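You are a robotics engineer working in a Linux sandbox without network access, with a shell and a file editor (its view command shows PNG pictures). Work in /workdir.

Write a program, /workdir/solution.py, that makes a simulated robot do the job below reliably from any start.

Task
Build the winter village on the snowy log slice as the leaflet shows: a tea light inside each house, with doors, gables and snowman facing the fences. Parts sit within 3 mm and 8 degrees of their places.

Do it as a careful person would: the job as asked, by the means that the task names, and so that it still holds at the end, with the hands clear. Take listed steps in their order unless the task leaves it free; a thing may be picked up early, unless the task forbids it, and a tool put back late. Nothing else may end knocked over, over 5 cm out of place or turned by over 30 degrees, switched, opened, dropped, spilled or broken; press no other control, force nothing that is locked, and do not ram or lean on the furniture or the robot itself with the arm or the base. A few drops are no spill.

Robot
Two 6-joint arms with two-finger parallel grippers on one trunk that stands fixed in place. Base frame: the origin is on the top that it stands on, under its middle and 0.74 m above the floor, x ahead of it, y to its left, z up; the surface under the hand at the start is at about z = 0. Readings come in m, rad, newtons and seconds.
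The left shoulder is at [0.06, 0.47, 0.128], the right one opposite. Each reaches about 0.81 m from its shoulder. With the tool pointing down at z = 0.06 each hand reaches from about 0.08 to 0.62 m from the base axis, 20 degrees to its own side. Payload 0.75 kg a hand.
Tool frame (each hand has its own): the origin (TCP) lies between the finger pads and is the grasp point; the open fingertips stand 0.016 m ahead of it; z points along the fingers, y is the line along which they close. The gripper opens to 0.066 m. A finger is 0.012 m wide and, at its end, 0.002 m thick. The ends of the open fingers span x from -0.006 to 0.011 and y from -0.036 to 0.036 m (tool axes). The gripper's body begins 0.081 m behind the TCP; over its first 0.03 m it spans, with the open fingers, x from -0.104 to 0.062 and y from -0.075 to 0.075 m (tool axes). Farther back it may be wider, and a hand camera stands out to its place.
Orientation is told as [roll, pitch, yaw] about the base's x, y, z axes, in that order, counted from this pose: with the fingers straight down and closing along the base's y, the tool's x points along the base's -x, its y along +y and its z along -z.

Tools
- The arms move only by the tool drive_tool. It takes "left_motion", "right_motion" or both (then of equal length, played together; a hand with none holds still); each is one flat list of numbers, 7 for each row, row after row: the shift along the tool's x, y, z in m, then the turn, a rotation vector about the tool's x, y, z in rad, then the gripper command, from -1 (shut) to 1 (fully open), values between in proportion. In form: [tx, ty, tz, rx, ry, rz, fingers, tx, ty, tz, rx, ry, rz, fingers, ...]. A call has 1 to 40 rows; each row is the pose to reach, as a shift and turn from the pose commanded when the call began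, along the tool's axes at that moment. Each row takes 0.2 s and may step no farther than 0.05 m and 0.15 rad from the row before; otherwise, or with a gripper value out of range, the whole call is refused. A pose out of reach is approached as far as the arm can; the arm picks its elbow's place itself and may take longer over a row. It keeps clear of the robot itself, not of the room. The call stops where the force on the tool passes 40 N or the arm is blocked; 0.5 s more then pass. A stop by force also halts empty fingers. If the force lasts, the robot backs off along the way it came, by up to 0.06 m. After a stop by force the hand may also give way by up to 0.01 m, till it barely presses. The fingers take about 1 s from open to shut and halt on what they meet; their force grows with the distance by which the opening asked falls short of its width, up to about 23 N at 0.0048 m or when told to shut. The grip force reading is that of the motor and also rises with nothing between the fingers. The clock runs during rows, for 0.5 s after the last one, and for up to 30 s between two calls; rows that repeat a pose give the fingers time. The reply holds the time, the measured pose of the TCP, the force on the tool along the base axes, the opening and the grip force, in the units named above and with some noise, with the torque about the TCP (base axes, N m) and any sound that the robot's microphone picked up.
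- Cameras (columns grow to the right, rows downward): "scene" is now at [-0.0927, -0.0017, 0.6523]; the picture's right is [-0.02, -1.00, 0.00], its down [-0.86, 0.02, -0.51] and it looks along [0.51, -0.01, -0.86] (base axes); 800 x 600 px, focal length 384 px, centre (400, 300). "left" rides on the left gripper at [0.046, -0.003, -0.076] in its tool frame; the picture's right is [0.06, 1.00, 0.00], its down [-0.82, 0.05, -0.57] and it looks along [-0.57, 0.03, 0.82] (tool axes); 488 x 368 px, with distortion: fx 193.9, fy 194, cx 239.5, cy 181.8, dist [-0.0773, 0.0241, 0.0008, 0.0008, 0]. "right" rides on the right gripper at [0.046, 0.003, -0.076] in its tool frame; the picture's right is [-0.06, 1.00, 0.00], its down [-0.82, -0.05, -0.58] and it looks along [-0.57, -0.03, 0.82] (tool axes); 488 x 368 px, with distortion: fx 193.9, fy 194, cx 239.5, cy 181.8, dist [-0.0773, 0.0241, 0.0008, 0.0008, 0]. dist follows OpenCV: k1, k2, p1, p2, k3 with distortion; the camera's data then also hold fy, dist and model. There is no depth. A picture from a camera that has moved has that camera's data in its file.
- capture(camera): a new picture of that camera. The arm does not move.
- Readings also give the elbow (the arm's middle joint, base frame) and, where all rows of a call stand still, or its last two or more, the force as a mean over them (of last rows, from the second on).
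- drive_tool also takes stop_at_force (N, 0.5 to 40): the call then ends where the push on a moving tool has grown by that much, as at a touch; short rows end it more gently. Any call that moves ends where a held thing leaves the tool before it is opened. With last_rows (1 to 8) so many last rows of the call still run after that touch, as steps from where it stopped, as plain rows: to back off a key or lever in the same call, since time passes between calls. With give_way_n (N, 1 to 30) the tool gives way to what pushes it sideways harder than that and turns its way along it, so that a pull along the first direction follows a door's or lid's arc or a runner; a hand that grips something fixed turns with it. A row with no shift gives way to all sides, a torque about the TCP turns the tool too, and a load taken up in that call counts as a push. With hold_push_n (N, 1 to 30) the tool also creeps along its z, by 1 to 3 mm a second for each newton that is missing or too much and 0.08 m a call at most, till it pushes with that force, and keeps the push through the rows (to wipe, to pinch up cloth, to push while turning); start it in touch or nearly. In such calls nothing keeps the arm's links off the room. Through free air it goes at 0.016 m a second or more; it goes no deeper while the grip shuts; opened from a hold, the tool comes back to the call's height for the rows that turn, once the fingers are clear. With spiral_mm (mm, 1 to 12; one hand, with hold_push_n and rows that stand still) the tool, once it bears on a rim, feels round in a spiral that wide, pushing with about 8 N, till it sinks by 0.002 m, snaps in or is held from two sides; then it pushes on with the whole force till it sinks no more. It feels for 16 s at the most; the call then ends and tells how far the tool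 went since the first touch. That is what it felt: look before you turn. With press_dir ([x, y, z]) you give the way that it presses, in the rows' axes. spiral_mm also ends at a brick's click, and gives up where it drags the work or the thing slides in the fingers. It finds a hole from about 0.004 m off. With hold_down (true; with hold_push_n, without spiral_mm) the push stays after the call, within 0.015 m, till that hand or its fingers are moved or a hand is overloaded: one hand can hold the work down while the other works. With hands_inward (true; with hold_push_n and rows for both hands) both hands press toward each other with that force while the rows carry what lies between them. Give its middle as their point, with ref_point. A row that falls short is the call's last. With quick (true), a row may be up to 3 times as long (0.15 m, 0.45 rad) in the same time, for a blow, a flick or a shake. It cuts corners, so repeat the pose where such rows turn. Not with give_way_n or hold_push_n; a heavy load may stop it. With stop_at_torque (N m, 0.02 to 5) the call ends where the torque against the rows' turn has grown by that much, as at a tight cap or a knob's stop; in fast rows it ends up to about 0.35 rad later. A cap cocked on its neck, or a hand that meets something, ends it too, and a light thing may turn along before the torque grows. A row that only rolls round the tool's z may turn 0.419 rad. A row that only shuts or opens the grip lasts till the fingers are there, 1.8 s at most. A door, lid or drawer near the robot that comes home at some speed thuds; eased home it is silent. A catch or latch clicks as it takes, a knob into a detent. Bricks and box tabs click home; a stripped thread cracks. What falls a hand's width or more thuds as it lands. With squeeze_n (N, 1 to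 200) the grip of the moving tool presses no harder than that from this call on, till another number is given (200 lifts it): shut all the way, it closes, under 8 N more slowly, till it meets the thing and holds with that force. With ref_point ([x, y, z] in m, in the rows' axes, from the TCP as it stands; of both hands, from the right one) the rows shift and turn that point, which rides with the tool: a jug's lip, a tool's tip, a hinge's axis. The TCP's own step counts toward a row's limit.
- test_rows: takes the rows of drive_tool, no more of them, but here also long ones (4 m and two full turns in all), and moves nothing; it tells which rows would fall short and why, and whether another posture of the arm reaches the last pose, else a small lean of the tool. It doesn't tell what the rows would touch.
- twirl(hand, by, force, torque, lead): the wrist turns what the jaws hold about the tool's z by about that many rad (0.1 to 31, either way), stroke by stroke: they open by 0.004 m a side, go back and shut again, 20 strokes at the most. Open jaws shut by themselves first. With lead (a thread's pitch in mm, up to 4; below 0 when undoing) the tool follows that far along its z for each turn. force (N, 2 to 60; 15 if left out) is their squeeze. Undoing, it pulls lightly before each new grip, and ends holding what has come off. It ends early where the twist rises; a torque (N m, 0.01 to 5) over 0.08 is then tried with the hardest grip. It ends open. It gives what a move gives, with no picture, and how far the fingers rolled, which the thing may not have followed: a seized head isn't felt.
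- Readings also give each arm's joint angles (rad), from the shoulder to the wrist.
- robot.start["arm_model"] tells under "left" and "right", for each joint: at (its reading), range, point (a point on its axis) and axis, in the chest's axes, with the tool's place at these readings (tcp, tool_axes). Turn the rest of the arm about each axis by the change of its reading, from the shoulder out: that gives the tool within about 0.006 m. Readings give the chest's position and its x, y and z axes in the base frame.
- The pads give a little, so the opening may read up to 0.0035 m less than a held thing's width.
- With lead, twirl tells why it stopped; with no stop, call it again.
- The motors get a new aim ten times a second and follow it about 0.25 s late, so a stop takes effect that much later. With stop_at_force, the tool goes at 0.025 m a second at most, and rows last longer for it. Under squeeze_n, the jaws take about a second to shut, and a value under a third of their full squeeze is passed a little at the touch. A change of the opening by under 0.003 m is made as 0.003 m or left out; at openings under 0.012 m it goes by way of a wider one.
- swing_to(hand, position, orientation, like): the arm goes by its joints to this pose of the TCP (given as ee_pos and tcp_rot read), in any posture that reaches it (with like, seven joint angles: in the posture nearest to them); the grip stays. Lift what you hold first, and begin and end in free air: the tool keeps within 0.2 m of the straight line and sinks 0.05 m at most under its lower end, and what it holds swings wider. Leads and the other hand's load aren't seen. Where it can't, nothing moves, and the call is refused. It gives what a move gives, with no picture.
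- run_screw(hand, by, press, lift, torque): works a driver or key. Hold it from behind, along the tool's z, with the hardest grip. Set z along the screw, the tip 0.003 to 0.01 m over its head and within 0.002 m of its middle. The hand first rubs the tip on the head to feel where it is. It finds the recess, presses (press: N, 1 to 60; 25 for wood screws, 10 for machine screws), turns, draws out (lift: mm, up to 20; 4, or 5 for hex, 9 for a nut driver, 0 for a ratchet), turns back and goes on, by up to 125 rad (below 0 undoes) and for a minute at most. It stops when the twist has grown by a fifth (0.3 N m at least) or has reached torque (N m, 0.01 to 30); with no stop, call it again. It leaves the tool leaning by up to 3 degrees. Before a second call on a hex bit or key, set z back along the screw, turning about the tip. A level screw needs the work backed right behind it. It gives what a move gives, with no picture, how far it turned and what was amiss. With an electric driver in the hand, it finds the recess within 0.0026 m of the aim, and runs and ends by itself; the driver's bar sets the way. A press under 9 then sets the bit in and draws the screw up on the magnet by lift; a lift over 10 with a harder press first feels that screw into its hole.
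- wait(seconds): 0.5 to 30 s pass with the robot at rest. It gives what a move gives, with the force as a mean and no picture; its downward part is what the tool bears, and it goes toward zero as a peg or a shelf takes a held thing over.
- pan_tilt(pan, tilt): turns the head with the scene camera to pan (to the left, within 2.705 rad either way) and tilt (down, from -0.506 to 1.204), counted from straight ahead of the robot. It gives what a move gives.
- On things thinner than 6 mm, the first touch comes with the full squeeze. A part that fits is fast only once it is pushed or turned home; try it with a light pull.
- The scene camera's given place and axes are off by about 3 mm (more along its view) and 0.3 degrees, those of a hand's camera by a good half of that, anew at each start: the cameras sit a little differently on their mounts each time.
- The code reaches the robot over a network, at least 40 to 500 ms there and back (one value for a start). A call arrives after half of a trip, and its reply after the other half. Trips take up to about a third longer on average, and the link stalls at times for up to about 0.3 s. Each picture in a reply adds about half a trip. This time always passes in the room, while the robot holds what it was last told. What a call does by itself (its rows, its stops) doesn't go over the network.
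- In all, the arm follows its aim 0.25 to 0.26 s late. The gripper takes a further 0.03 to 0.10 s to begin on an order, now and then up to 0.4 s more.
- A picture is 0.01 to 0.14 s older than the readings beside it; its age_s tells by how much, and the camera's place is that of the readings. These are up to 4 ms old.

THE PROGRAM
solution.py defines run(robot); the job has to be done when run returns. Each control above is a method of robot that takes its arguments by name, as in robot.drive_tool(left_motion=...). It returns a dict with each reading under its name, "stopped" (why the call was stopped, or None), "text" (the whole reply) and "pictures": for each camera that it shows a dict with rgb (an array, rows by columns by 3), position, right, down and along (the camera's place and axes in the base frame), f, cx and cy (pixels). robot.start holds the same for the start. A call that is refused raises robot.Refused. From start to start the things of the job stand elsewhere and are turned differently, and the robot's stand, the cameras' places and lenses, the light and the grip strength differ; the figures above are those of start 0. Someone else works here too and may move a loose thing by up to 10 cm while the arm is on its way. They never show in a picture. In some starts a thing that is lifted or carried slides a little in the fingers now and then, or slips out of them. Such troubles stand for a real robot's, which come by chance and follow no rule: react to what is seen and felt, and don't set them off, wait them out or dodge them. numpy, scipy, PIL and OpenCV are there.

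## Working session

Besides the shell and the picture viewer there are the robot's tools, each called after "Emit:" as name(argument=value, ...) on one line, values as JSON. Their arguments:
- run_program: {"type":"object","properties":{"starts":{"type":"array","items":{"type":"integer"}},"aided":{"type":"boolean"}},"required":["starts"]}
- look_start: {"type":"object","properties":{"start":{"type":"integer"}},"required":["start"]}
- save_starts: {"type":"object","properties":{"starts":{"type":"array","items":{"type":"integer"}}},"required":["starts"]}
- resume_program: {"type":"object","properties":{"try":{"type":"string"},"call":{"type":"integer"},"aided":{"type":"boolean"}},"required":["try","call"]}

Start 0 reads:
time_s: 0.0
left_ee_pos: [0.339, 0.2461, 0.2723]
left_tcp_rot: [0.009, 0.007, 0.002]
left_wrist_force: [-0.4, 0.4, 0.2]
left_torque: [0.02, 0.06, 0.0]
left_grip_width: 0.0659
left_grip_force: 0.1
left_joint angles: [0.677, 0.014, 0.0, 1.407, -0.002, 1.733, 0.677]
left_elbow: [0.1089, 0.4301, 0.4271]
right_ee_pos: [0.3442, -0.083, 0.231]
right_tcp_rot: [-0.012, 0.009, 0.002]
right_wrist_force: [0.3, -1.4, 0.2]
right_torque: [0.0, 0.05, 0.01]
right_grip_width: 0.0659
right_grip_force: 0.0
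right_joint angles: [0.937, 0.471, 0.0, 0.888, 0.0, 1.796, 0.934]
right_elbow: [0.1721, -0.3169, 0.368]
chest position: [-0.0001, -0.0, 0.1281]
chest axes: [[1.0, 0.0004, 0.0], [-0.0004, 1.0, 0.0], [0.0, 0.0, 1.0]]
head pan, tilt: [-0.024, 1.037]
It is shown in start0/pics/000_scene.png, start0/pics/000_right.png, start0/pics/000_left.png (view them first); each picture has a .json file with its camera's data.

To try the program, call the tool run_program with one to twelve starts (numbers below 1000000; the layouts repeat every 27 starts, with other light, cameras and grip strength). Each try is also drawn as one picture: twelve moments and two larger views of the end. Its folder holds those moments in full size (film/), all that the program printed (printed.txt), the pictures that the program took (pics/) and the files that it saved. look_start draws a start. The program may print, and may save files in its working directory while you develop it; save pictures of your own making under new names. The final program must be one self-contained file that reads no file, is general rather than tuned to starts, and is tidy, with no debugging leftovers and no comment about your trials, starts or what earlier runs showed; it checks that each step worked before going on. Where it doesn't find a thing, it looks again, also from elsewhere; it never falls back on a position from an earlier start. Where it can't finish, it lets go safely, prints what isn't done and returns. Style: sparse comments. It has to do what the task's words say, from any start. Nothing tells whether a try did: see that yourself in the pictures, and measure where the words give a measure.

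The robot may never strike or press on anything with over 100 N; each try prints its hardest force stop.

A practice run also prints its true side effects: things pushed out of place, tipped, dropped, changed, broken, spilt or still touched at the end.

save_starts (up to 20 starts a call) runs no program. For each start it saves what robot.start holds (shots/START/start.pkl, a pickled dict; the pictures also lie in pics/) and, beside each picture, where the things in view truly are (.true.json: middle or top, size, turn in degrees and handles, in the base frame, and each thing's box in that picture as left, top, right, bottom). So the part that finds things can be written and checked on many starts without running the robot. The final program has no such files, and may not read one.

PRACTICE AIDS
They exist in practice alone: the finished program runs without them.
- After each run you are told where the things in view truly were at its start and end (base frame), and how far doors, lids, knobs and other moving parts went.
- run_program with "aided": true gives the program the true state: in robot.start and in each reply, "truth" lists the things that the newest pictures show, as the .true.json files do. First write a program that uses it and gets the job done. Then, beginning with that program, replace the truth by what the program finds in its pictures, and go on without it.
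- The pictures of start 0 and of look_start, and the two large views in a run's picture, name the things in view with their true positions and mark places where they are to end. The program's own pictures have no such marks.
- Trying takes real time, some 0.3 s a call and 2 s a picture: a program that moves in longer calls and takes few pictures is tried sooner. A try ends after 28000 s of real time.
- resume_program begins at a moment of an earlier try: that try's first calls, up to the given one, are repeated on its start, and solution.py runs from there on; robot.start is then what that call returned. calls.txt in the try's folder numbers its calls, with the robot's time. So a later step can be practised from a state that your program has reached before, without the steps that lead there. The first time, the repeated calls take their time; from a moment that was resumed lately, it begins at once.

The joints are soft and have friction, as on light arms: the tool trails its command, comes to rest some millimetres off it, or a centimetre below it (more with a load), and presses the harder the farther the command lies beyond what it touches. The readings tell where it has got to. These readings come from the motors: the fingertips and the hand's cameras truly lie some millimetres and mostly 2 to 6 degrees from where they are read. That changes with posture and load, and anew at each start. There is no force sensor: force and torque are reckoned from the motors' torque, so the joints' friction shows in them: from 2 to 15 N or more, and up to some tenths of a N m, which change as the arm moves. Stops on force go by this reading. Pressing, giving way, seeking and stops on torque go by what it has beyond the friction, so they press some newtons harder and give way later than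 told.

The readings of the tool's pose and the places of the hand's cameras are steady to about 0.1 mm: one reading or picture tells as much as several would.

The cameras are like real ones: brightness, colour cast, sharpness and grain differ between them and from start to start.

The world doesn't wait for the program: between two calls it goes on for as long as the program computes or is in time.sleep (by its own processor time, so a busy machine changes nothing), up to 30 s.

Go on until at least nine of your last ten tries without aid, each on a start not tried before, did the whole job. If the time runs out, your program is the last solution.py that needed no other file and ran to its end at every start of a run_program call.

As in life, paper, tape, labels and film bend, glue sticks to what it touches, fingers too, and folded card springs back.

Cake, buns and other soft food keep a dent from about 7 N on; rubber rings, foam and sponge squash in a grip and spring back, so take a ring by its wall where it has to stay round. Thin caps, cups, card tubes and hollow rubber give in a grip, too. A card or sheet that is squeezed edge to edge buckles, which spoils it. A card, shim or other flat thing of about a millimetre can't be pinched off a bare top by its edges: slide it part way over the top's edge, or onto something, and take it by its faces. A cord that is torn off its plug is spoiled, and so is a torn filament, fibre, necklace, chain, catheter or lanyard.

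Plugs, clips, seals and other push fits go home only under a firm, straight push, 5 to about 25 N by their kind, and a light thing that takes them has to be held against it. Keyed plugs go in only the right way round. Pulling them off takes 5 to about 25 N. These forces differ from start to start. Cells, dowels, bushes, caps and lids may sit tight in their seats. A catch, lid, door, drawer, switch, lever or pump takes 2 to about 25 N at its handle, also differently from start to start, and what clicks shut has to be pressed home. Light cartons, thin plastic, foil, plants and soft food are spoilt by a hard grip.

```bash
cd /workdir; ls -laR . | head -50; cat start0/pics/*.json; nproc; free -g; python3 -c "import cv2, scipy, numpy; print(cv2.__version__, scipy.__version__, numpy.__version__)"
```

```text
.:
total 16
drwxr-xr-x  4 agent agent 4096 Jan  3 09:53 .
drwxr-xr-x 22 root  root  4096 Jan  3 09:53 ..
drwxr-xr-x  2 agent agent 4096 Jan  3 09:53 pics
drwxr-xr-x  3 agent agent 4096 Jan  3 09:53 start0

./pics:
total 8
drwxr-xr-x 2 agent agent 4096 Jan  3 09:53 .
drwxr-xr-x 4 agent agent 4096 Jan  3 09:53 ..

./start0:
total 12
drwxr-xr-x 3 agent agent 4096 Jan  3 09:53 .
drwxr-xr-x 4 agent agent 4096 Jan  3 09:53 ..
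drwxr-xr-x 2 agent agent 4096 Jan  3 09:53 pics

./start0/pics:
total 1308
drwxr-xr-x 2 agent agent   4096 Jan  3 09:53 .
drwxr-xr-x 3 agent agent   4096 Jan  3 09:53 ..
-rw-r--r-- 1 agent agent    275 Jan  1  1970 000_left.json
-rw-r--r-- 1 agent agent 282160 Jan  1  1970 000_left.png
-rw-r--r-- 1 agent agent    274 Jan  1  1970 000_right.json
-rw-r--r-- 1 agent agent 252951 Jan  1  1970 000_right.png
-rw-r--r-- 1 agent agent    201 Jan  1  1970 000_scene.json
-rw-r--r-- 1 agent agent 781522 Jan  1  1970 000_scene.png
{"position": [0.2933, 0.2413, 0.3486], "right": [-0.0621, 0.998, 0.0082], "down": [0.8211, 0.0465, 0.5687], "along": [0.5673, 0.0421, -0.8224], "f": 193.9, "cx": 239.5, "cy": 181.8, "fy": 194.0, "dist": [-0.0773, 0.0241, 0.0008, 0.0008, 0], "model": "radial", "age_s": 0.023}{"position": [0.3, -0.079, 0.3075], "right": [0.0564, 0.9984, -0.012], "down": [0.8218, -0.0397, 0.5683], "along": [0.5669, -0.0419, -0.8228], "f": 193.9, "cx": 239.5, "cy": 181.8, "fy": 194.0, "dist": [-0.0773, 0.0241, 0.0008, 0.0008, 0], "model": "radial", "age_s": 0.029}{"position": [-0.0927, -0.0017, 0.6523], "right": [-0.0242, -0.9997, 0.0], "down": [-0.8606, 0.0208, -0.5088], "along": [0.5086, -0.0123, -0.8609], "f": 383.9, "cx": 400.0, "cy": 300.0, "age_s": 0.015}2
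               total        used        free      shared  buff/cache   available
Mem:               3           0           3           0           0           3
Swap:              0           0           0
4.12.0 1.16.1 2.3.5
```

View /workdir/start0/pics/000_scene.png

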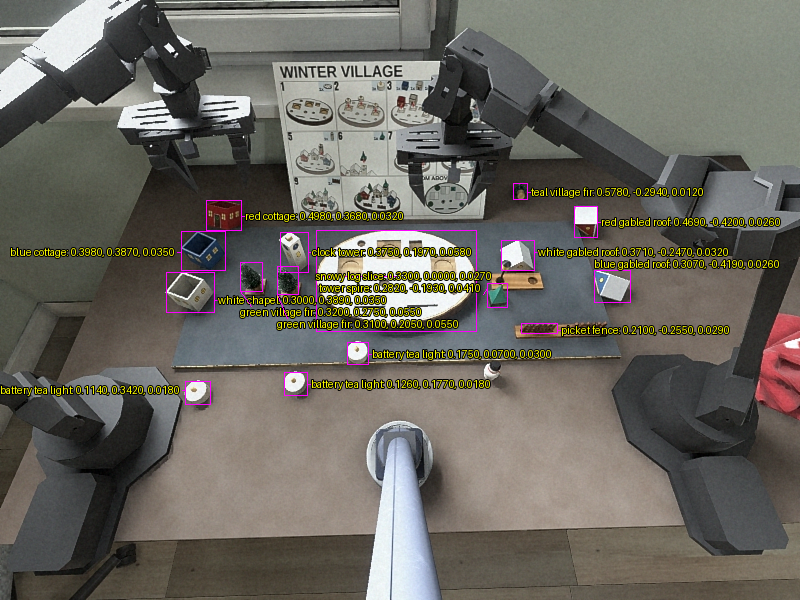

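View /workdir/start0/pics/000_right.png

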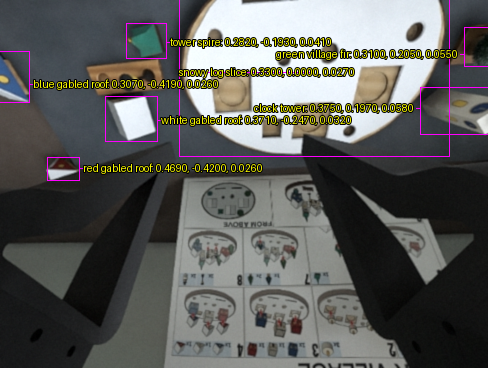

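View /workdir/start0/pics/000_left.png

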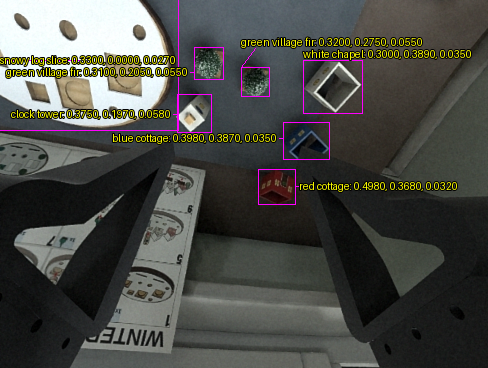

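Emit:
save_starts(starts=[0,1,2,3,4,5,6,7,8,9,10,11,12,13])

```text
shots/0: start.pkl, pics/000_scene.true.json, pics/000_right.true.json, pics/000_left.true.json
shots/1: start.pkl, pics/000_scene.true.json, pics/000_right.true.json, pics/000_left.true.json
shots/2: start.pkl, pics/000_scene.true.json, pics/000_right.true.json, pics/000_left.true.json
shots/3: start.pkl, pics/000_scene.true.json, pics/000_right.true.json, pics/000_left.true.json
shots/4: start.pkl, pics/000_scene.true.json, pics/000_right.true.json, pics/000_left.true.json
shots/5: start.pkl, pics/000_scene.true.json, pics/000_right.true.json, pics/000_left.true.json
shots/6: start.pkl, pics/000_scene.true.json, pics/000_right.true.json, pics/000_left.true.json
shots/7: start.pkl, pics/000_scene.true.json, pics/000_right.true.json, pics/000_left.true.json
shots/8: start.pkl, pics/000_scene.true.json, pics/000_right.true.json, pics/000_left.true.json
shots/9: start.pkl, pics/000_scene.true.json, pics/000_right.true.json, pics/000_left.true.json
shots/10: start.pkl, pics/000_scene.true.json, pics/000_right.true.json, pics/000_left.true.json
shots/11: start.pkl, pics/000_scene.true.json, pics/000_right.true.json, pics/000_left.true.json
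shots/12: start.pkl, pics/000_scene.true.json, pics/000_right.true.json, pics/000_left.true.json
shots/13: start.pkl, pics/000_scene.true.json, pics/000_right.true.json, pics/000_left.true.json
```

Emit:
look_start(start=1)

```text
time_s: 0.0
left_ee_pos: [0.3138, 0.2776, 0.2879]
left_tcp_rot: [0.007, 0.007, 0.0]
left_wrist_force: [0.4, 0.3, -0.7]
left_torque: [0.0, -0.02, 0.02]
left_grip_width: 0.066
left_grip_force: 0.1
left_joint angles: [0.649, -0.113, 0.0, 1.501, -0.002, 1.765, 0.648]
left_elbow: [0.0799, 0.4547, 0.4329]
right_ee_pos: [0.3952, -0.4699, 0.2036]
right_tcp_rot: [-0.004, 0.012, 0.0]
right_wrist_force: [0.1, 0.1, -0.4]
right_torque: [0.02, -0.01, 0.02]
right_grip_width: 0.066
right_grip_force: 0.0
right_joint angles: [0.002, -0.068, 0.0, 1.733, -0.003, 1.491, 0.002]
right_elbow: [0.0989, -0.47, 0.431]
chest position: [0.0001, -0.0001, 0.1281]
chest axes: [[1.0, 0.0, 0.0], [0.0, 1.0, 0.0], [0.0, 0.0, 1.0]]
head pan, tilt: [0.058, 0.997]
pictures: runs/002_start1/pics/000_scene.png, runs/002_start1/pics/000_right.png, runs/002_start1/pics/000_left.png
```

```bash
cd /workdir; cat shots/0/pics/000_scene.true.json; echo; ls -R shots/0; python3 -c "
import pickle
d=pickle.load(open('shots/0/start.pkl','rb'))
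for k,v in d.items():
    if k=='pictures':
        for c,p in v.items(): print(c,{a:(b if a!='rgb' else b.shape) for a,b in p.items()})
    else: print(k,':',v)
"
```

```text
{"time_s": 0.0, "things": [{"name": "snowy log slice", "centre": [0.33, 0.0, 0.027], "size": [0.31, 0.22, 0.03], "yaw": -90.0, "tilt": 0, "foot_top_z": [0.012, 0.042], "box": [316, 230, 476, 331]}, {"name": "battery tea light", "centre": [0.114, 0.342, 0.018], "size": [0.035, 0.035, 0.036], "yaw": 79.0, "tilt": 0, "foot_top_z": [0.0, 0.036], "box": [185, 381, 210, 404]}, {"name": "red cottage", "centre": [0.498, 0.368, 0.032], "size": [0.048, 0.048, 0.046], "yaw": -108.0, "tilt": 33, "foot_top_z": [0.0, 0.064], "box": [206, 200, 241, 230]}, {"name": "red gabled roof", "centre": [0.469, -0.42, 0.026], "size": [0.058, 0.051, 0.04], "yaw": 72.0, "tilt": 29, "foot_top_z": [-0.005, 0.058], "box": [574, 206, 597, 237]}, {"name": "battery tea light", "centre": [0.175, 0.07, 0.03], "size": [0.035, 0.035, 0.036], "yaw": -87.0, "tilt": 0, "foot_top_z": [0.012, 0.048], "box": [347, 342, 368, 364]}, {"name": "white chapel", "centre": [0.3, 0.389, 0.035], "size": [0.048, 0.048, 0.046], "yaw": 158.0, "tilt": 0, "foot_top_z": [0.012, 0.058], "box": [166, 272, 214, 312]}, {"name": "white gabled roof", "centre": [0.371, -0.247, 0.032], "size": [0.058, 0.051, 0.04], "yaw": -90.0, "tilt": 0, "foot_top_z": [0.012, 0.052], "box": [501, 240, 534, 270]}, {"name": "battery tea light", "centre": [0.126, 0.177, 0.018], "size": [0.035, 0.035, 0.036], "yaw": -27.0, "tilt": 0, "foot_top_z": [0.0, 0.036], "box": [284, 372, 307, 395]}, {"name": "blue cottage", "centre": [0.398, 0.387, 0.035], "size": [0.048, 0.048, 0.046], "yaw": 152.0, "tilt": 0, "foot_top_z": [0.012, 0.058], "box": [181, 231, 225, 270]}, {"name": "blue gabled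 roof", "centre": [0.307, -0.419, 0.026], "size": [0.058, 0.051, 0.04], "yaw": 176.0, "tilt": 23, "foot_top_z": [-0.003, 0.054], "box": [594, 270, 630, 302]}, {"name": "clock tower", "centre": [0.375, 0.197, 0.058], "size": [0.026, 0.026, 0.091], "yaw": 140.0, "tilt": 0, "foot_top_z": [0.012, 0.103], "box": [280, 232, 308, 272]}, {"name": "tower spire", "centre": [0.282, -0.193, 0.041], "size": [0.029, 0.029, 0.057], "yaw": -84.0, "tilt": 0, "foot_top_z": [0.012, 0.069], "box": [487, 283, 507, 307]}, {"name": "green village fir", "centre": [0.32, 0.275, 0.055], "size": [0.036, 0.036, 0.085], "yaw": -90.0, "tilt": 0, "foot_top_z": [0.012, 0.097], "box": [240, 262, 262, 291]}, {"name": "green village fir", "centre": [0.31, 0.205, 0.055], "size": [0.036, 0.036, 0.085], "yaw": -90.0, "tilt": 0, "foot_top_z": [0.012, 0.097], "box": [277, 266, 298, 294]}, {"name": "teal village fir", "centre": [0.578, -0.294, 0.012], "size": [0.029, 0.029, 0.062], "yaw": 84.0, "tilt": 106, "foot_top_z": [-0.014, 0.037], "box": [513, 183, 527, 199]}, {"name": "picket fence", "centre": [0.21, -0.255, 0.029], "size": [0.056, 0.004, 0.034], "yaw": -90.0, "tilt": 0, "foot_top_z": [0.012, 0.046], "box": [521, 323, 557, 333]}]}
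shots/0:
pics
start.pkl

shots/0/pics:
000_left.json
000_left.png
000_left.true.json
000_right.json
000_right.png
000_right.true.json
000_scene.json
000_scene.png
000_scene.true.json
stopped : None
text : time_s: 0.0
left_ee_pos: [0.339, 0.2461, 0.2723]
left_tcp_rot: [0.009, 0.007, 0.002]
left_wrist_force: [-0.4, 0.4, 0.2]
left_torque: [0.02, 0.06, 0.0]
left_grip_width: 0.0659
left_grip_force: 0.1
left_joint angles: [0.677, 0.014, 0.0, 1.407, -0.002, 1.733, 0.677]
left_elbow: [0.1089, 0.4301, 0.4271]
right_ee_pos: [0.3442, -0.083, 0.231]
right_tcp_rot: [-0.012, 0.009, 0.002]
right_wrist_force: [0.3, -1.4, 0.2]
right_torque: [0.0, 0.05, 0.01]
right_grip_width: 0.0659
right_grip_force: 0.0
right_joint angles: [0.937, 0.471, 0.0, 0.888, 0.0, 1.796, 0.934]
right_elbow: [0.1721, -0.3169, 0.368]
chest position: [-0.0001, -0.0, 0.1281]
chest axes: [[1.0, 0.0004, 0.0], [-0.0004, 1.0, 0.0], [0.0, 0.0, 1.0]]
head pan, tilt: [-0.024, 1.037]
time_s : 0.0
left_ee_pos : [0.339, 0.2461, 0.2723]
left_tcp_rot : [0.009, 0.007, 0.002]
left_wrist_force : [-0.4, 0.4, 0.2]
left_torque : [0.02, 0.06, 0.0]
left_grip_width : 0.0659
left_grip_force : 0.1
left_joint angles : [0.677, 0.014, 0.0, 1.407, -0.002, 1.733, 0.677]
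left_elbow : [0.1089, 0.4301, 0.4271]
right_ee_pos : [0.3442, -0.083, 0.231]
right_tcp_rot : [-0.012, 0.009, 0.002]
right_wrist_force : [0.3, -1.4, 0.2]
right_torque : [0.0, 0.05, 0.01]
right_grip_width : 0.0659
right_grip_force : 0.0
right_joint angles : [0.937, 0.471, 0.0, 0.888, 0.0, 1.796, 0.934]
right_elbow : [0.1721, -0.3169, 0.368]
chest position : [-0.0001, -0.0, 0.1281]
chest axes : [[1.0, 0.0004, 0.0], [-0.0004, 1.0, 0.0], [0.0, 0.0, 1.0]]
head pan, tilt : [-0.024, 1.037]
scene {'position': array([-0.0927, -0.0017,  0.6523]), 'right': array([-0.0242, -0.9997,  0.    ]), 'down': array([-0.8606,  0.0208, -0.5088]), 'along': array([ 0.5086, -0.0123, -0.8609]), 'f': 383.9, 'cx': 400.0, 'cy': 300.0, 'age_s': 0.015, 'rgb': (600, 800, 3)}
right {'position': array([ 0.3   , -0.079 ,  0.3075]), 'right': array([ 0.0564,  0.9984, -0.012 ]), 'down': array([ 0.8218, -0.0397,  0.5683]), 'along': array([ 0.5669, -0.0419, -0.8228]), 'f': 193.9, 'cx': 239.5, 'cy': 181.8, 'fy': 194.0, 'dist': array([-0.0773,  0.0241,  0.0008,  0.0008,  0.    ]), 'model': 'radial', 'age_s': 0.029, 'rgb': (368, 488, 3)}
left {'position': array([0.2933, 0.2413, 0.3486]), 'right': array([-0.0621,  0.998 ,  0.0082]), 'down': array([0.8211, 0.0465, 0.5687]), 'along': array([ 0.5673,  0.0421, -0.8224]), 'f': 193.9, 'cx': 239.5, 'cy': 181.8, 'fy': 194.0, 'dist': array([-0.0773,  0.0241,  0.0008,  0.0008,  0.    ]), 'model': 'radial', 'age_s': 0.023, 'rgb': (368, 488, 3)}
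arm_model : {'left': {'at': [0.67701, 0.01344, 0.0, 1.40708, -0.00122, 1.73259, 0.67666], 'range': [[-3.05433, 3.05433], [-1.81514, 1.22173], [0.0, 0.0], [0.03491, 3.10669], [-3.05433, 3.05433], [-1.8326, 2.19911], [-3.05433, 3.05433]], 'point': [[0.06, 0.47, -0.048], [0.06, 0.47, 0.0], [0.06, 0.47, 0.0], [0.1095, 0.4302, 0.2992], [0.2637, 0.3063, 0.3291], [0.3407, 0.2443, 0.3441], [0.3399, 0.2452, 0.2394]], 'axis': [[0.0, 0.0, -1.0], [0.6265, 0.7794, 0.0], [0.0, 0.0, 0.0], [0.6265, 0.7794, 0.0], [-0.7706, 0.6194, -0.1497], [0.6264, 0.7795, 0.0011], [0.0083, -0.0081, 0.9999]], 'slides': [False, False, False, False, False, False, False], 'tcp': [0.3392, 0.246, 0.1444], 'tool_axes': [[-1.0, -0.0005, 0.0075], [-0.0005, 1.0, 0.0081], [-0.0075, 0.0081, -0.9999]]}, 'right': {'at': [0.93689, 0.47211, 0.0, 0.88907, 0.0007, 1.79525, 0.93462], 'range': [[-3.05433, 3.05433], [-1.81514, 1.22173], [0.0, 0.0], [0.03491, 3.10669], [-3.05433, 3.05433], [-1.8326, 2.19911], [-3.05433, 3.05433]], 'point': [[0.06, -0.47, -0.048], [0.06, -0.47, 0.0], [0.06, -0.47, 0.0], [0.1722, -0.3174, 0.2401], [0.2881, -0.1597, 0.2818], [0.346, -0.0809, 0.3026], [0.3451, -0.0821, 0.1978]], 'axis': [[0.0, 0.0, 1.0], [-0.8057, 0.5924, 0.0], [0.0, 0.0, 0.0], [-0.8057, 0.5924, 0.0], [0.5794, 0.788, 0.2081], [-0.8058, 0.5922, 0.0007], [-0.0093, -0.0115, -0.9999]], 'slides': [False, False, False, False, False, False, False], 'tcp': [0.3443, -0.0832, 0.1029], 'tool_axes': [[-1.0, -0.0015, 0.0085], [-0.0016, 0.9999, -0.0115], [-0.0085, -0.0115, -0.9999]]}}
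```

View /workdir/runs/002_start1/pics/000_scene.png

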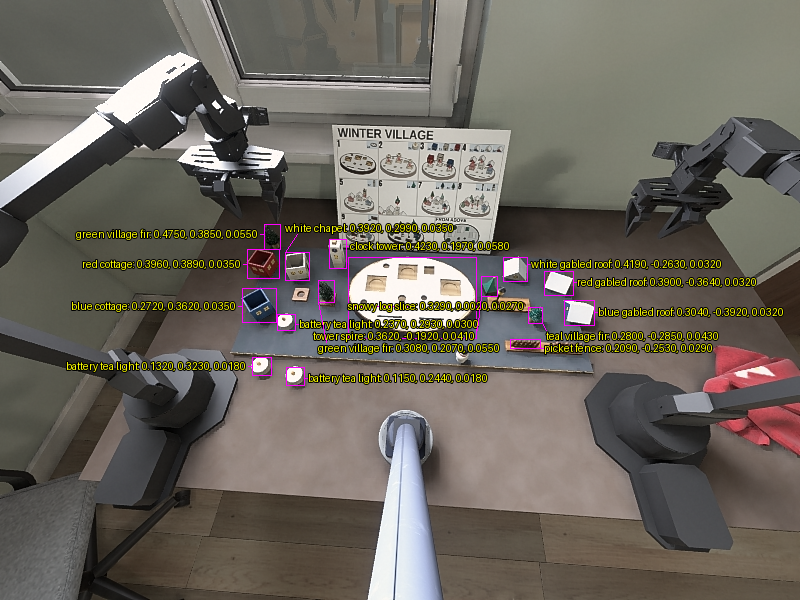

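Emit:
save_starts(starts=[14,15,16,17,18,19,20,21,22,23,24,25,26,27,28,29,30])

```text
shots/14: start.pkl, pics/000_scene.true.json, pics/000_right.true.json, pics/000_left.true.json
shots/15: start.pkl, pics/000_scene.true.json, pics/000_right.true.json, pics/000_left.true.json
shots/16: start.pkl, pics/000_scene.true.json, pics/000_right.true.json, pics/000_left.true.json
shots/17: start.pkl, pics/000_scene.true.json, pics/000_right.true.json, pics/000_left.true.json
shots/18: start.pkl, pics/000_scene.true.json, pics/000_right.true.json, pics/000_left.true.json
shots/19: start.pkl, pics/000_scene.true.json, pics/000_right.true.json, pics/000_left.true.json
shots/20: start.pkl, pics/000_scene.true.json, pics/000_right.true.json, pics/000_left.true.json
shots/21: start.pkl, pics/000_scene.true.json, pics/000_right.true.json, pics/000_left.true.json
shots/22: start.pkl, pics/000_scene.true.json, pics/000_right.true.json, pics/000_left.true.json
shots/23: start.pkl, pics/000_scene.true.json, pics/000_right.true.json, pics/000_left.true.json
shots/24: start.pkl, pics/000_scene.true.json, pics/000_right.true.json, pics/000_left.true.json
shots/25: start.pkl, pics/000_scene.true.json, pics/000_right.true.json, pics/000_left.true.json
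shots/26: start.pkl, pics/000_scene.true.json, pics/000_right.true.json, pics/000_left.true.json
shots/27: start.pkl, pics/000_scene.true.json, pics/000_right.true.json, pics/000_left.true.json
shots/28: start.pkl, pics/000_scene.true.json, pics/000_right.true.json, pics/000_left.true.json
shots/29: start.pkl, pics/000_scene.true.json, pics/000_right.true.json, pics/000_left.true.json
shots/30: start.pkl, pics/000_scene.true.json, pics/000_right.true.json, pics/000_left.true.json
```

```bash
cd /workdir; cat > summ.py <<'E'
import json,sys,glob
for s in map(int,sys.argv[1:]):
    seen={}
    for c in ['scene','left','right']:
        for t in json.load(open(f'shots/{s}/pics/000_{c}.true.json'))['things']:
            k=(t['name'],tuple(t.get('centre',t.get('top',[]))))
            seen[k]=t
    print('== start',s,len(seen))
    for k,t in sorted(seen.items()):
        print('  ',t['name'],t.get('centre'),t['size'],'yaw',t['yaw'],'tilt',t['tilt'],t['foot_top_z'],{a:b for a,b in t.items() if a not in('name','centre','size','yaw','tilt','foot_top_z','box')} or '')
E
python3 summ.py 0 1 2 3 4 5 6
```

```text
== start 0 16
   battery tea light [0.114, 0.342, 0.018] [0.035, 0.035, 0.036] yaw 79.0 tilt 0 [0.0, 0.036] 
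   battery tea light [0.126, 0.177, 0.018] [0.035, 0.035, 0.036] yaw -27.0 tilt 0 [0.0, 0.036] 
   battery tea light [0.175, 0.07, 0.03] [0.035, 0.035, 0.036] yaw -87.0 tilt 0 [0.012, 0.048] 
   blue cottage [0.398, 0.387, 0.035] [0.048, 0.048, 0.046] yaw 152.0 tilt 0 [0.012, 0.058] 
   blue gabled roof [0.307, -0.419, 0.026] [0.058, 0.051, 0.04] yaw 176.0 tilt 23 [-0.003, 0.054] 
   clock tower [0.375, 0.197, 0.058] [0.026, 0.026, 0.091] yaw 140.0 tilt 0 [0.012, 0.103] 
   green village fir [0.31, 0.205, 0.055] [0.036, 0.036, 0.085] yaw -90.0 tilt 0 [0.012, 0.097] 
   green village fir [0.32, 0.275, 0.055] [0.036, 0.036, 0.085] yaw -90.0 tilt 0 [0.012, 0.097] 
   picket fence [0.21, -0.255, 0.029] [0.056, 0.004, 0.034] yaw -90.0 tilt 0 [0.012, 0.046] 
   red cottage [0.498, 0.368, 0.032] [0.048, 0.048, 0.046] yaw -108.0 tilt 33 [0.0, 0.064] 
   red gabled roof [0.469, -0.42, 0.026] [0.058, 0.051, 0.04] yaw 72.0 tilt 29 [-0.005, 0.058] 
   snowy log slice [0.33, 0.0, 0.027] [0.31, 0.22, 0.03] yaw -90.0 tilt 0 [0.012, 0.042] 
   teal village fir [0.578, -0.294, 0.012] [0.029, 0.029, 0.062] yaw 84.0 tilt 106 [-0.014, 0.037] 
   tower spire [0.282, -0.193, 0.041] [0.029, 0.029, 0.057] yaw -84.0 tilt 0 [0.012, 0.069] 
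   white chapel [0.3, 0.389, 0.035] [0.048, 0.048, 0.046] yaw 158.0 tilt 0 [0.012, 0.058] 
   white gabled roof [0.371, -0.247, 0.032] [0.058, 0.051, 0.04] yaw -90.0 tilt 0 [0.012, 0.052] 
== start 1 16
   battery tea light [0.115, 0.244, 0.018] [0.035, 0.035, 0.036] yaw -9.0 tilt 0 [0.0, 0.036] 
   battery tea light [0.132, 0.323, 0.018] [0.035, 0.035, 0.036] yaw -25.0 tilt 0 [0.0, 0.036] 
   battery tea light [0.237, 0.293, 0.03] [0.035, 0.035, 0.036] yaw 27.0 tilt 0 [0.012, 0.048] 
   blue cottage [0.272, 0.362, 0.035] [0.048, 0.048, 0.046] yaw 131.0 tilt 0 [0.012, 0.058] 
   blue gabled roof [0.304, -0.392, 0.032] [0.058, 0.051, 0.04] yaw 174.0 tilt 0 [0.012, 0.052] 
   clock tower [0.423, 0.197, 0.058] [0.026, 0.026, 0.091] yaw -90.0 tilt 0 [0.012, 0.103] 
   green village fir [0.308, 0.207, 0.055] [0.036, 0.036, 0.085] yaw -90.0 tilt 0 [0.012, 0.097] 
   green village fir [0.475, 0.385, 0.055] [0.036, 0.036, 0.085] yaw -138.0 tilt 0 [0.012, 0.097] 
   picket fence [0.209, -0.253, 0.029] [0.056, 0.004, 0.034] yaw -90.0 tilt 0 [0.012, 0.046] 
   red cottage [0.396, 0.389, 0.035] [0.048, 0.048, 0.046] yaw 77.0 tilt 0 [0.012, 0.058] 
   red gabled roof [0.39, -0.364, 0.032] [0.058, 0.051, 0.04] yaw 159.0 tilt 0 [0.012, 0.052] 
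   snowy log slice [0.329, 0.002, 0.027] [0.31, 0.22, 0.03] yaw -90.0 tilt 0 [0.012, 0.042] 
   teal village fir [0.28, -0.285, 0.043] [0.029, 0.029, 0.062] yaw 17.0 tilt 0 [0.012, 0.074] 
   tower spire [0.362, -0.192, 0.041] [0.029, 0.029, 0.057] yaw -165.0 tilt 0 [0.012, 0.069] 
   white chapel [0.392, 0.299, 0.035] [0.048, 0.048, 0.046] yaw 14.0 tilt 0 [0.012, 0.058] 
   white gabled roof [0.419, -0.263, 0.032] [0.058, 0.051, 0.04] yaw -100.0 tilt 0 [0.012, 0.052] 
== start 2 16
   battery tea light [0.169, 0.302, 0.03] [0.035, 0.035, 0.036] yaw -168.0 tilt 0 [0.012, 0.048] 
   battery tea light [0.184, 0.049, 0.03] [0.035, 0.035, 0.036] yaw -108.0 tilt 0 [0.012, 0.048] 
   battery tea light [0.188, -0.045, 0.03] [0.035, 0.035, 0.036] yaw 10.0 tilt 0 [0.012, 0.048] 
   blue cottage [0.351, 0.347, 0.035] [0.048, 0.048, 0.046] yaw -30.0 tilt 0 [0.012, 0.058] 
   blue gabled roof [0.307, -0.415, 0.028] [0.058, 0.051, 0.04] yaw 131.0 tilt 20 [-0.004, 0.059] 
   clock tower [0.425, 0.195, 0.058] [0.026, 0.026, 0.091] yaw -90.0 tilt 0 [0.012, 0.103] 
   green village fir [0.269, 0.189, 0.055] [0.036, 0.036, 0.085] yaw 85.0 tilt 0 [0.012, 0.097] 
   green village fir [0.291, 0.268, 0.055] [0.036, 0.036, 0.085] yaw -165.0 tilt 0 [0.012, 0.097] 
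   picket fence [0.21, -0.255, 0.029] [0.056, 0.004, 0.034] yaw -90.0 tilt 0 [0.012, 0.046] 
   red cottage [0.449, 0.378, 0.035] [0.048, 0.048, 0.046] yaw 17.0 tilt 0 [0.012, 0.058] 
   red gabled roof [0.467, -0.381, 0.032] [0.058, 0.051, 0.04] yaw -104.0 tilt 0 [0.012, 0.052] 
   snowy log slice [0.33, 0.0, 0.027] [0.31, 0.22, 0.03] yaw -90.0 tilt 0 [0.012, 0.042] 
   teal village fir [0.383, -0.336, 0.043] [0.029, 0.029, 0.062] yaw 5.0 tilt 0 [0.012, 0.074] 
   tower spire [0.43, -0.185, 0.041] [0.029, 0.029, 0.057] yaw -70.0 tilt 0 [0.012, 0.069] 
   white chapel [0.475, 0.261, 0.035] [0.048, 0.048, 0.046] yaw 127.0 tilt 0 [0.012, 0.058] 
   white gabled roof [0.42, -0.265, 0.032] [0.058, 0.051, 0.04] yaw -100.0 tilt 0 [0.012, 0.052] 
== start 3 16
   battery tea light [0.127, 0.173, 0.018] [0.035, 0.035, 0.036] yaw -149.0 tilt 0 [0.0, 0.036] 
   battery tea light [0.14, 0.275, 0.018] [0.035, 0.035, 0.036] yaw 149.0 tilt 0 [0.0, 0.036] 
   battery tea light [0.199, 0.419, 0.018] [0.035, 0.035, 0.036] yaw 119.0 tilt 0 [0.0, 0.036] 
   blue cottage [0.286, 0.344, 0.035] [0.048, 0.048, 0.046] yaw 105.0 tilt 0 [0.012, 0.058] 
   blue gabled roof [0.348, -0.331, 0.032] [0.058, 0.051, 0.04] yaw 88.0 tilt 0 [0.012, 0.052] 
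   clock tower [0.446, 0.182, 0.058] [0.026, 0.026, 0.091] yaw 168.0 tilt 0 [0.012, 0.103] 
   green village fir [0.278, 0.27, 0.055] [0.036, 0.036, 0.085] yaw -67.0 tilt 0 [0.012, 0.097] 
   green village fir [0.348, 0.2, 0.055] [0.036, 0.036, 0.085] yaw -105.0 tilt 0 [0.012, 0.097] 
   picket fence [0.21, -0.255, 0.029] [0.056, 0.004, 0.034] yaw -90.0 tilt 0 [0.012, 0.046] 
   red cottage [0.458, 0.354, 0.035] [0.048, 0.048, 0.046] yaw -24.0 tilt 0 [0.012, 0.058] 
   red gabled roof [0.451, -0.353, 0.032] [0.058, 0.051, 0.04] yaw -91.0 tilt 0 [0.012, 0.052] 
   snowy log slice [0.33, 0.0, 0.027] [0.31, 0.22, 0.03] yaw -90.0 tilt 0 [0.012, 0.042] 
   teal village fir [0.32, -0.27, 0.043] [0.029, 0.029, 0.062] yaw -90.0 tilt 0 [0.012, 0.074] 
   tower spire [0.449, -0.192, 0.041] [0.029, 0.029, 0.057] yaw -86.0 tilt 0 [0.012, 0.069] 
   white chapel [0.42, 0.272, 0.035] [0.048, 0.048, 0.046] yaw -170.0 tilt 0 [0.012, 0.058] 
   white gabled roof [0.42, -0.265, 0.032] [0.058, 0.051, 0.04] yaw -100.0 tilt 0 [0.012, 0.052] 
== start 4 16
   battery tea light [0.131, 0.297, 0.018] [0.035, 0.035, 0.036] yaw 23.0 tilt 0 [0.0, 0.036] 
   battery tea light [0.177, 0.0, 0.03] [0.035, 0.035, 0.036] yaw -18.0 tilt 0 [0.012, 0.048] 
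   battery tea light [0.209, 0.269, 0.03] [0.035, 0.035, 0.036] yaw -179.0 tilt 0 [0.012, 0.048] 
   blue cottage [0.295, 0.34, 0.035] [0.048, 0.048, 0.046] yaw -154.0 tilt 0 [0.012, 0.058] 
   blue gabled roof [0.32, -0.355, 0.032] [0.058, 0.051, 0.04] yaw -10.0 tilt 0 [0.012, 0.052] 
   clock tower [0.385, 0.187, 0.058] [0.026, 0.026, 0.091] yaw -61.0 tilt 0 [0.012, 0.103] 
   green village fir [0.31, 0.205, 0.055] [0.036, 0.036, 0.085] yaw -90.0 tilt 0 [0.012, 0.097] 
   green village fir [0.32, 0.275, 0.055] [0.036, 0.036, 0.085] yaw -90.0 tilt 0 [0.012, 0.097] 
   picket fence [0.21, -0.255, 0.029] [0.056, 0.004, 0.034] yaw -90.0 tilt 0 [0.012, 0.046] 
   red cottage [0.489, 0.393, 0.031] [0.048, 0.048, 0.046] yaw 85.0 tilt 15 [0.0, 0.062] 
   red gabled roof [0.44, -0.418, 0.026] [0.058, 0.051, 0.04] yaw -97.0 tilt 27 [-0.004, 0.057] 
   snowy log slice [0.33, 0.0, 0.027] [0.31, 0.22, 0.03] yaw -90.0 tilt 0 [0.012, 0.042] 
   teal village fir [0.293, -0.28, 0.043] [0.029, 0.029, 0.062] yaw -31.0 tilt 0 [0.012, 0.074] 
   tower spire [0.386, -0.19, 0.041] [0.029, 0.029, 0.057] yaw -94.0 tilt 0 [0.012, 0.069] 
   white chapel [0.395, 0.304, 0.035] [0.048, 0.048, 0.046] yaw 101.0 tilt 0 [0.012, 0.058] 
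   white gabled roof [0.404, -0.316, 0.032] [0.058, 0.051, 0.04] yaw -114.0 tilt 0 [0.012, 0.052] 
== start 5 16
   battery tea light [0.127, 0.252, 0.018] [0.035, 0.035, 0.036] yaw 149.0 tilt 0 [0.0, 0.036] 
   battery tea light [0.206, 0.396, 0.03] [0.035, 0.035, 0.036] yaw 132.0 tilt 0 [0.012, 0.048] 
   battery tea light [0.235, 0.242, 0.03] [0.035, 0.035, 0.036] yaw -92.0 tilt 0 [0.012, 0.048] 
   blue cottage [0.333, 0.384, 0.035] [0.048, 0.048, 0.046] yaw 54.0 tilt 0 [0.012, 0.058] 
   blue gabled roof [0.32, -0.355, 0.032] [0.058, 0.051, 0.04] yaw -10.0 tilt 0 [0.012, 0.052] 
   clock tower [0.425, 0.195, 0.058] [0.026, 0.026, 0.091] yaw -90.0 tilt 0 [0.012, 0.103] 
   green village fir [0.3, 0.305, 0.055] [0.036, 0.036, 0.085] yaw 153.0 tilt 0 [0.012, 0.097] 
   green village fir [0.31, 0.205, 0.055] [0.036, 0.036, 0.085] yaw -90.0 tilt 0 [0.012, 0.097] 
   picket fence [0.21, -0.255, 0.029] [0.056, 0.004, 0.034] yaw -90.0 tilt 0 [0.012, 0.046] 
   red cottage [0.38, 0.25, 0.035] [0.048, 0.048, 0.046] yaw 167.0 tilt 0 [0.012, 0.058] 
   red gabled roof [0.44, -0.371, 0.032] [0.058, 0.051, 0.04] yaw 68.0 tilt 0 [0.012, 0.052] 
   snowy log slice [0.33, 0.0, 0.027] [0.31, 0.22, 0.03] yaw -90.0 tilt 0 [0.012, 0.042] 
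   teal village fir [0.32, -0.27, 0.043] [0.029, 0.029, 0.062] yaw -90.0 tilt 0 [0.012, 0.074] 
   tower spire [0.418, -0.188, 0.041] [0.029, 0.029, 0.057] yaw -130.0 tilt 0 [0.012, 0.069] 
   white chapel [0.468, 0.261, 0.035] [0.048, 0.048, 0.046] yaw -99.0 tilt 0 [0.012, 0.058] 
   white gabled roof [0.42, -0.265, 0.032] [0.058, 0.051, 0.04] yaw -100.0 tilt 0 [0.012, 0.052] 
== start 6 16
   battery tea light [0.12, 0.137, 0.018] [0.035, 0.035, 0.036] yaw 115.0 tilt 0 [0.0, 0.036] 
   battery tea light [0.145, -0.022, 0.024] [0.035, 0.035, 0.036] yaw -36.0 tilt 31 [-0.004, 0.052] 
   battery tea light [0.218, 0.383, 0.03] [0.035, 0.035, 0.036] yaw 5.0 tilt 0 [0.012, 0.048] 
   blue cottage [0.286, 0.346, 0.035] [0.048, 0.048, 0.046] yaw -113.0 tilt 0 [0.012, 0.058] 
   blue gabled roof [0.289, -0.391, 0.032] [0.058, 0.051, 0.04] yaw -92.0 tilt 0 [0.012, 0.052] 
   clock tower [0.398, 0.183, 0.058] [0.026, 0.026, 0.091] yaw 176.0 tilt 0 [0.012, 0.103] 
   green village fir [0.293, 0.266, 0.055] [0.036, 0.036, 0.085] yaw -8.0 tilt 0 [0.012, 0.097] 
   green village fir [0.342, 0.212, 0.055] [0.036, 0.036, 0.085] yaw -97.0 tilt 0 [0.012, 0.097] 
   picket fence [0.21, -0.255, 0.029] [0.056, 0.004, 0.034] yaw -90.0 tilt 0 [0.012, 0.046] 
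   red cottage [0.475, 0.375, 0.035] [0.048, 0.048, 0.046] yaw 141.0 tilt 0 [0.012, 0.058] 
   red gabled roof [0.406, -0.376, 0.032] [0.058, 0.051, 0.04] yaw -59.0 tilt 0 [0.012, 0.052] 
   snowy log slice [0.33, 0.0, 0.027] [0.31, 0.22, 0.03] yaw -90.0 tilt 0 [0.012, 0.042] 
   teal village fir [0.359, -0.274, 0.043] [0.029, 0.029, 0.062] yaw 0.0 tilt 0 [0.012, 0.074] 
   tower spire [0.396, -0.182, 0.041] [0.029, 0.029, 0.057] yaw 3.0 tilt 0 [0.012, 0.069] 
   white chapel [0.42, 0.272, 0.035] [0.048, 0.048, 0.046] yaw -170.0 tilt 0 [0.012, 0.058] 
   white gabled roof [0.42, -0.265, 0.032] [0.058, 0.051, 0.04] yaw -100.0 tilt 0 [0.012, 0.052] 
```

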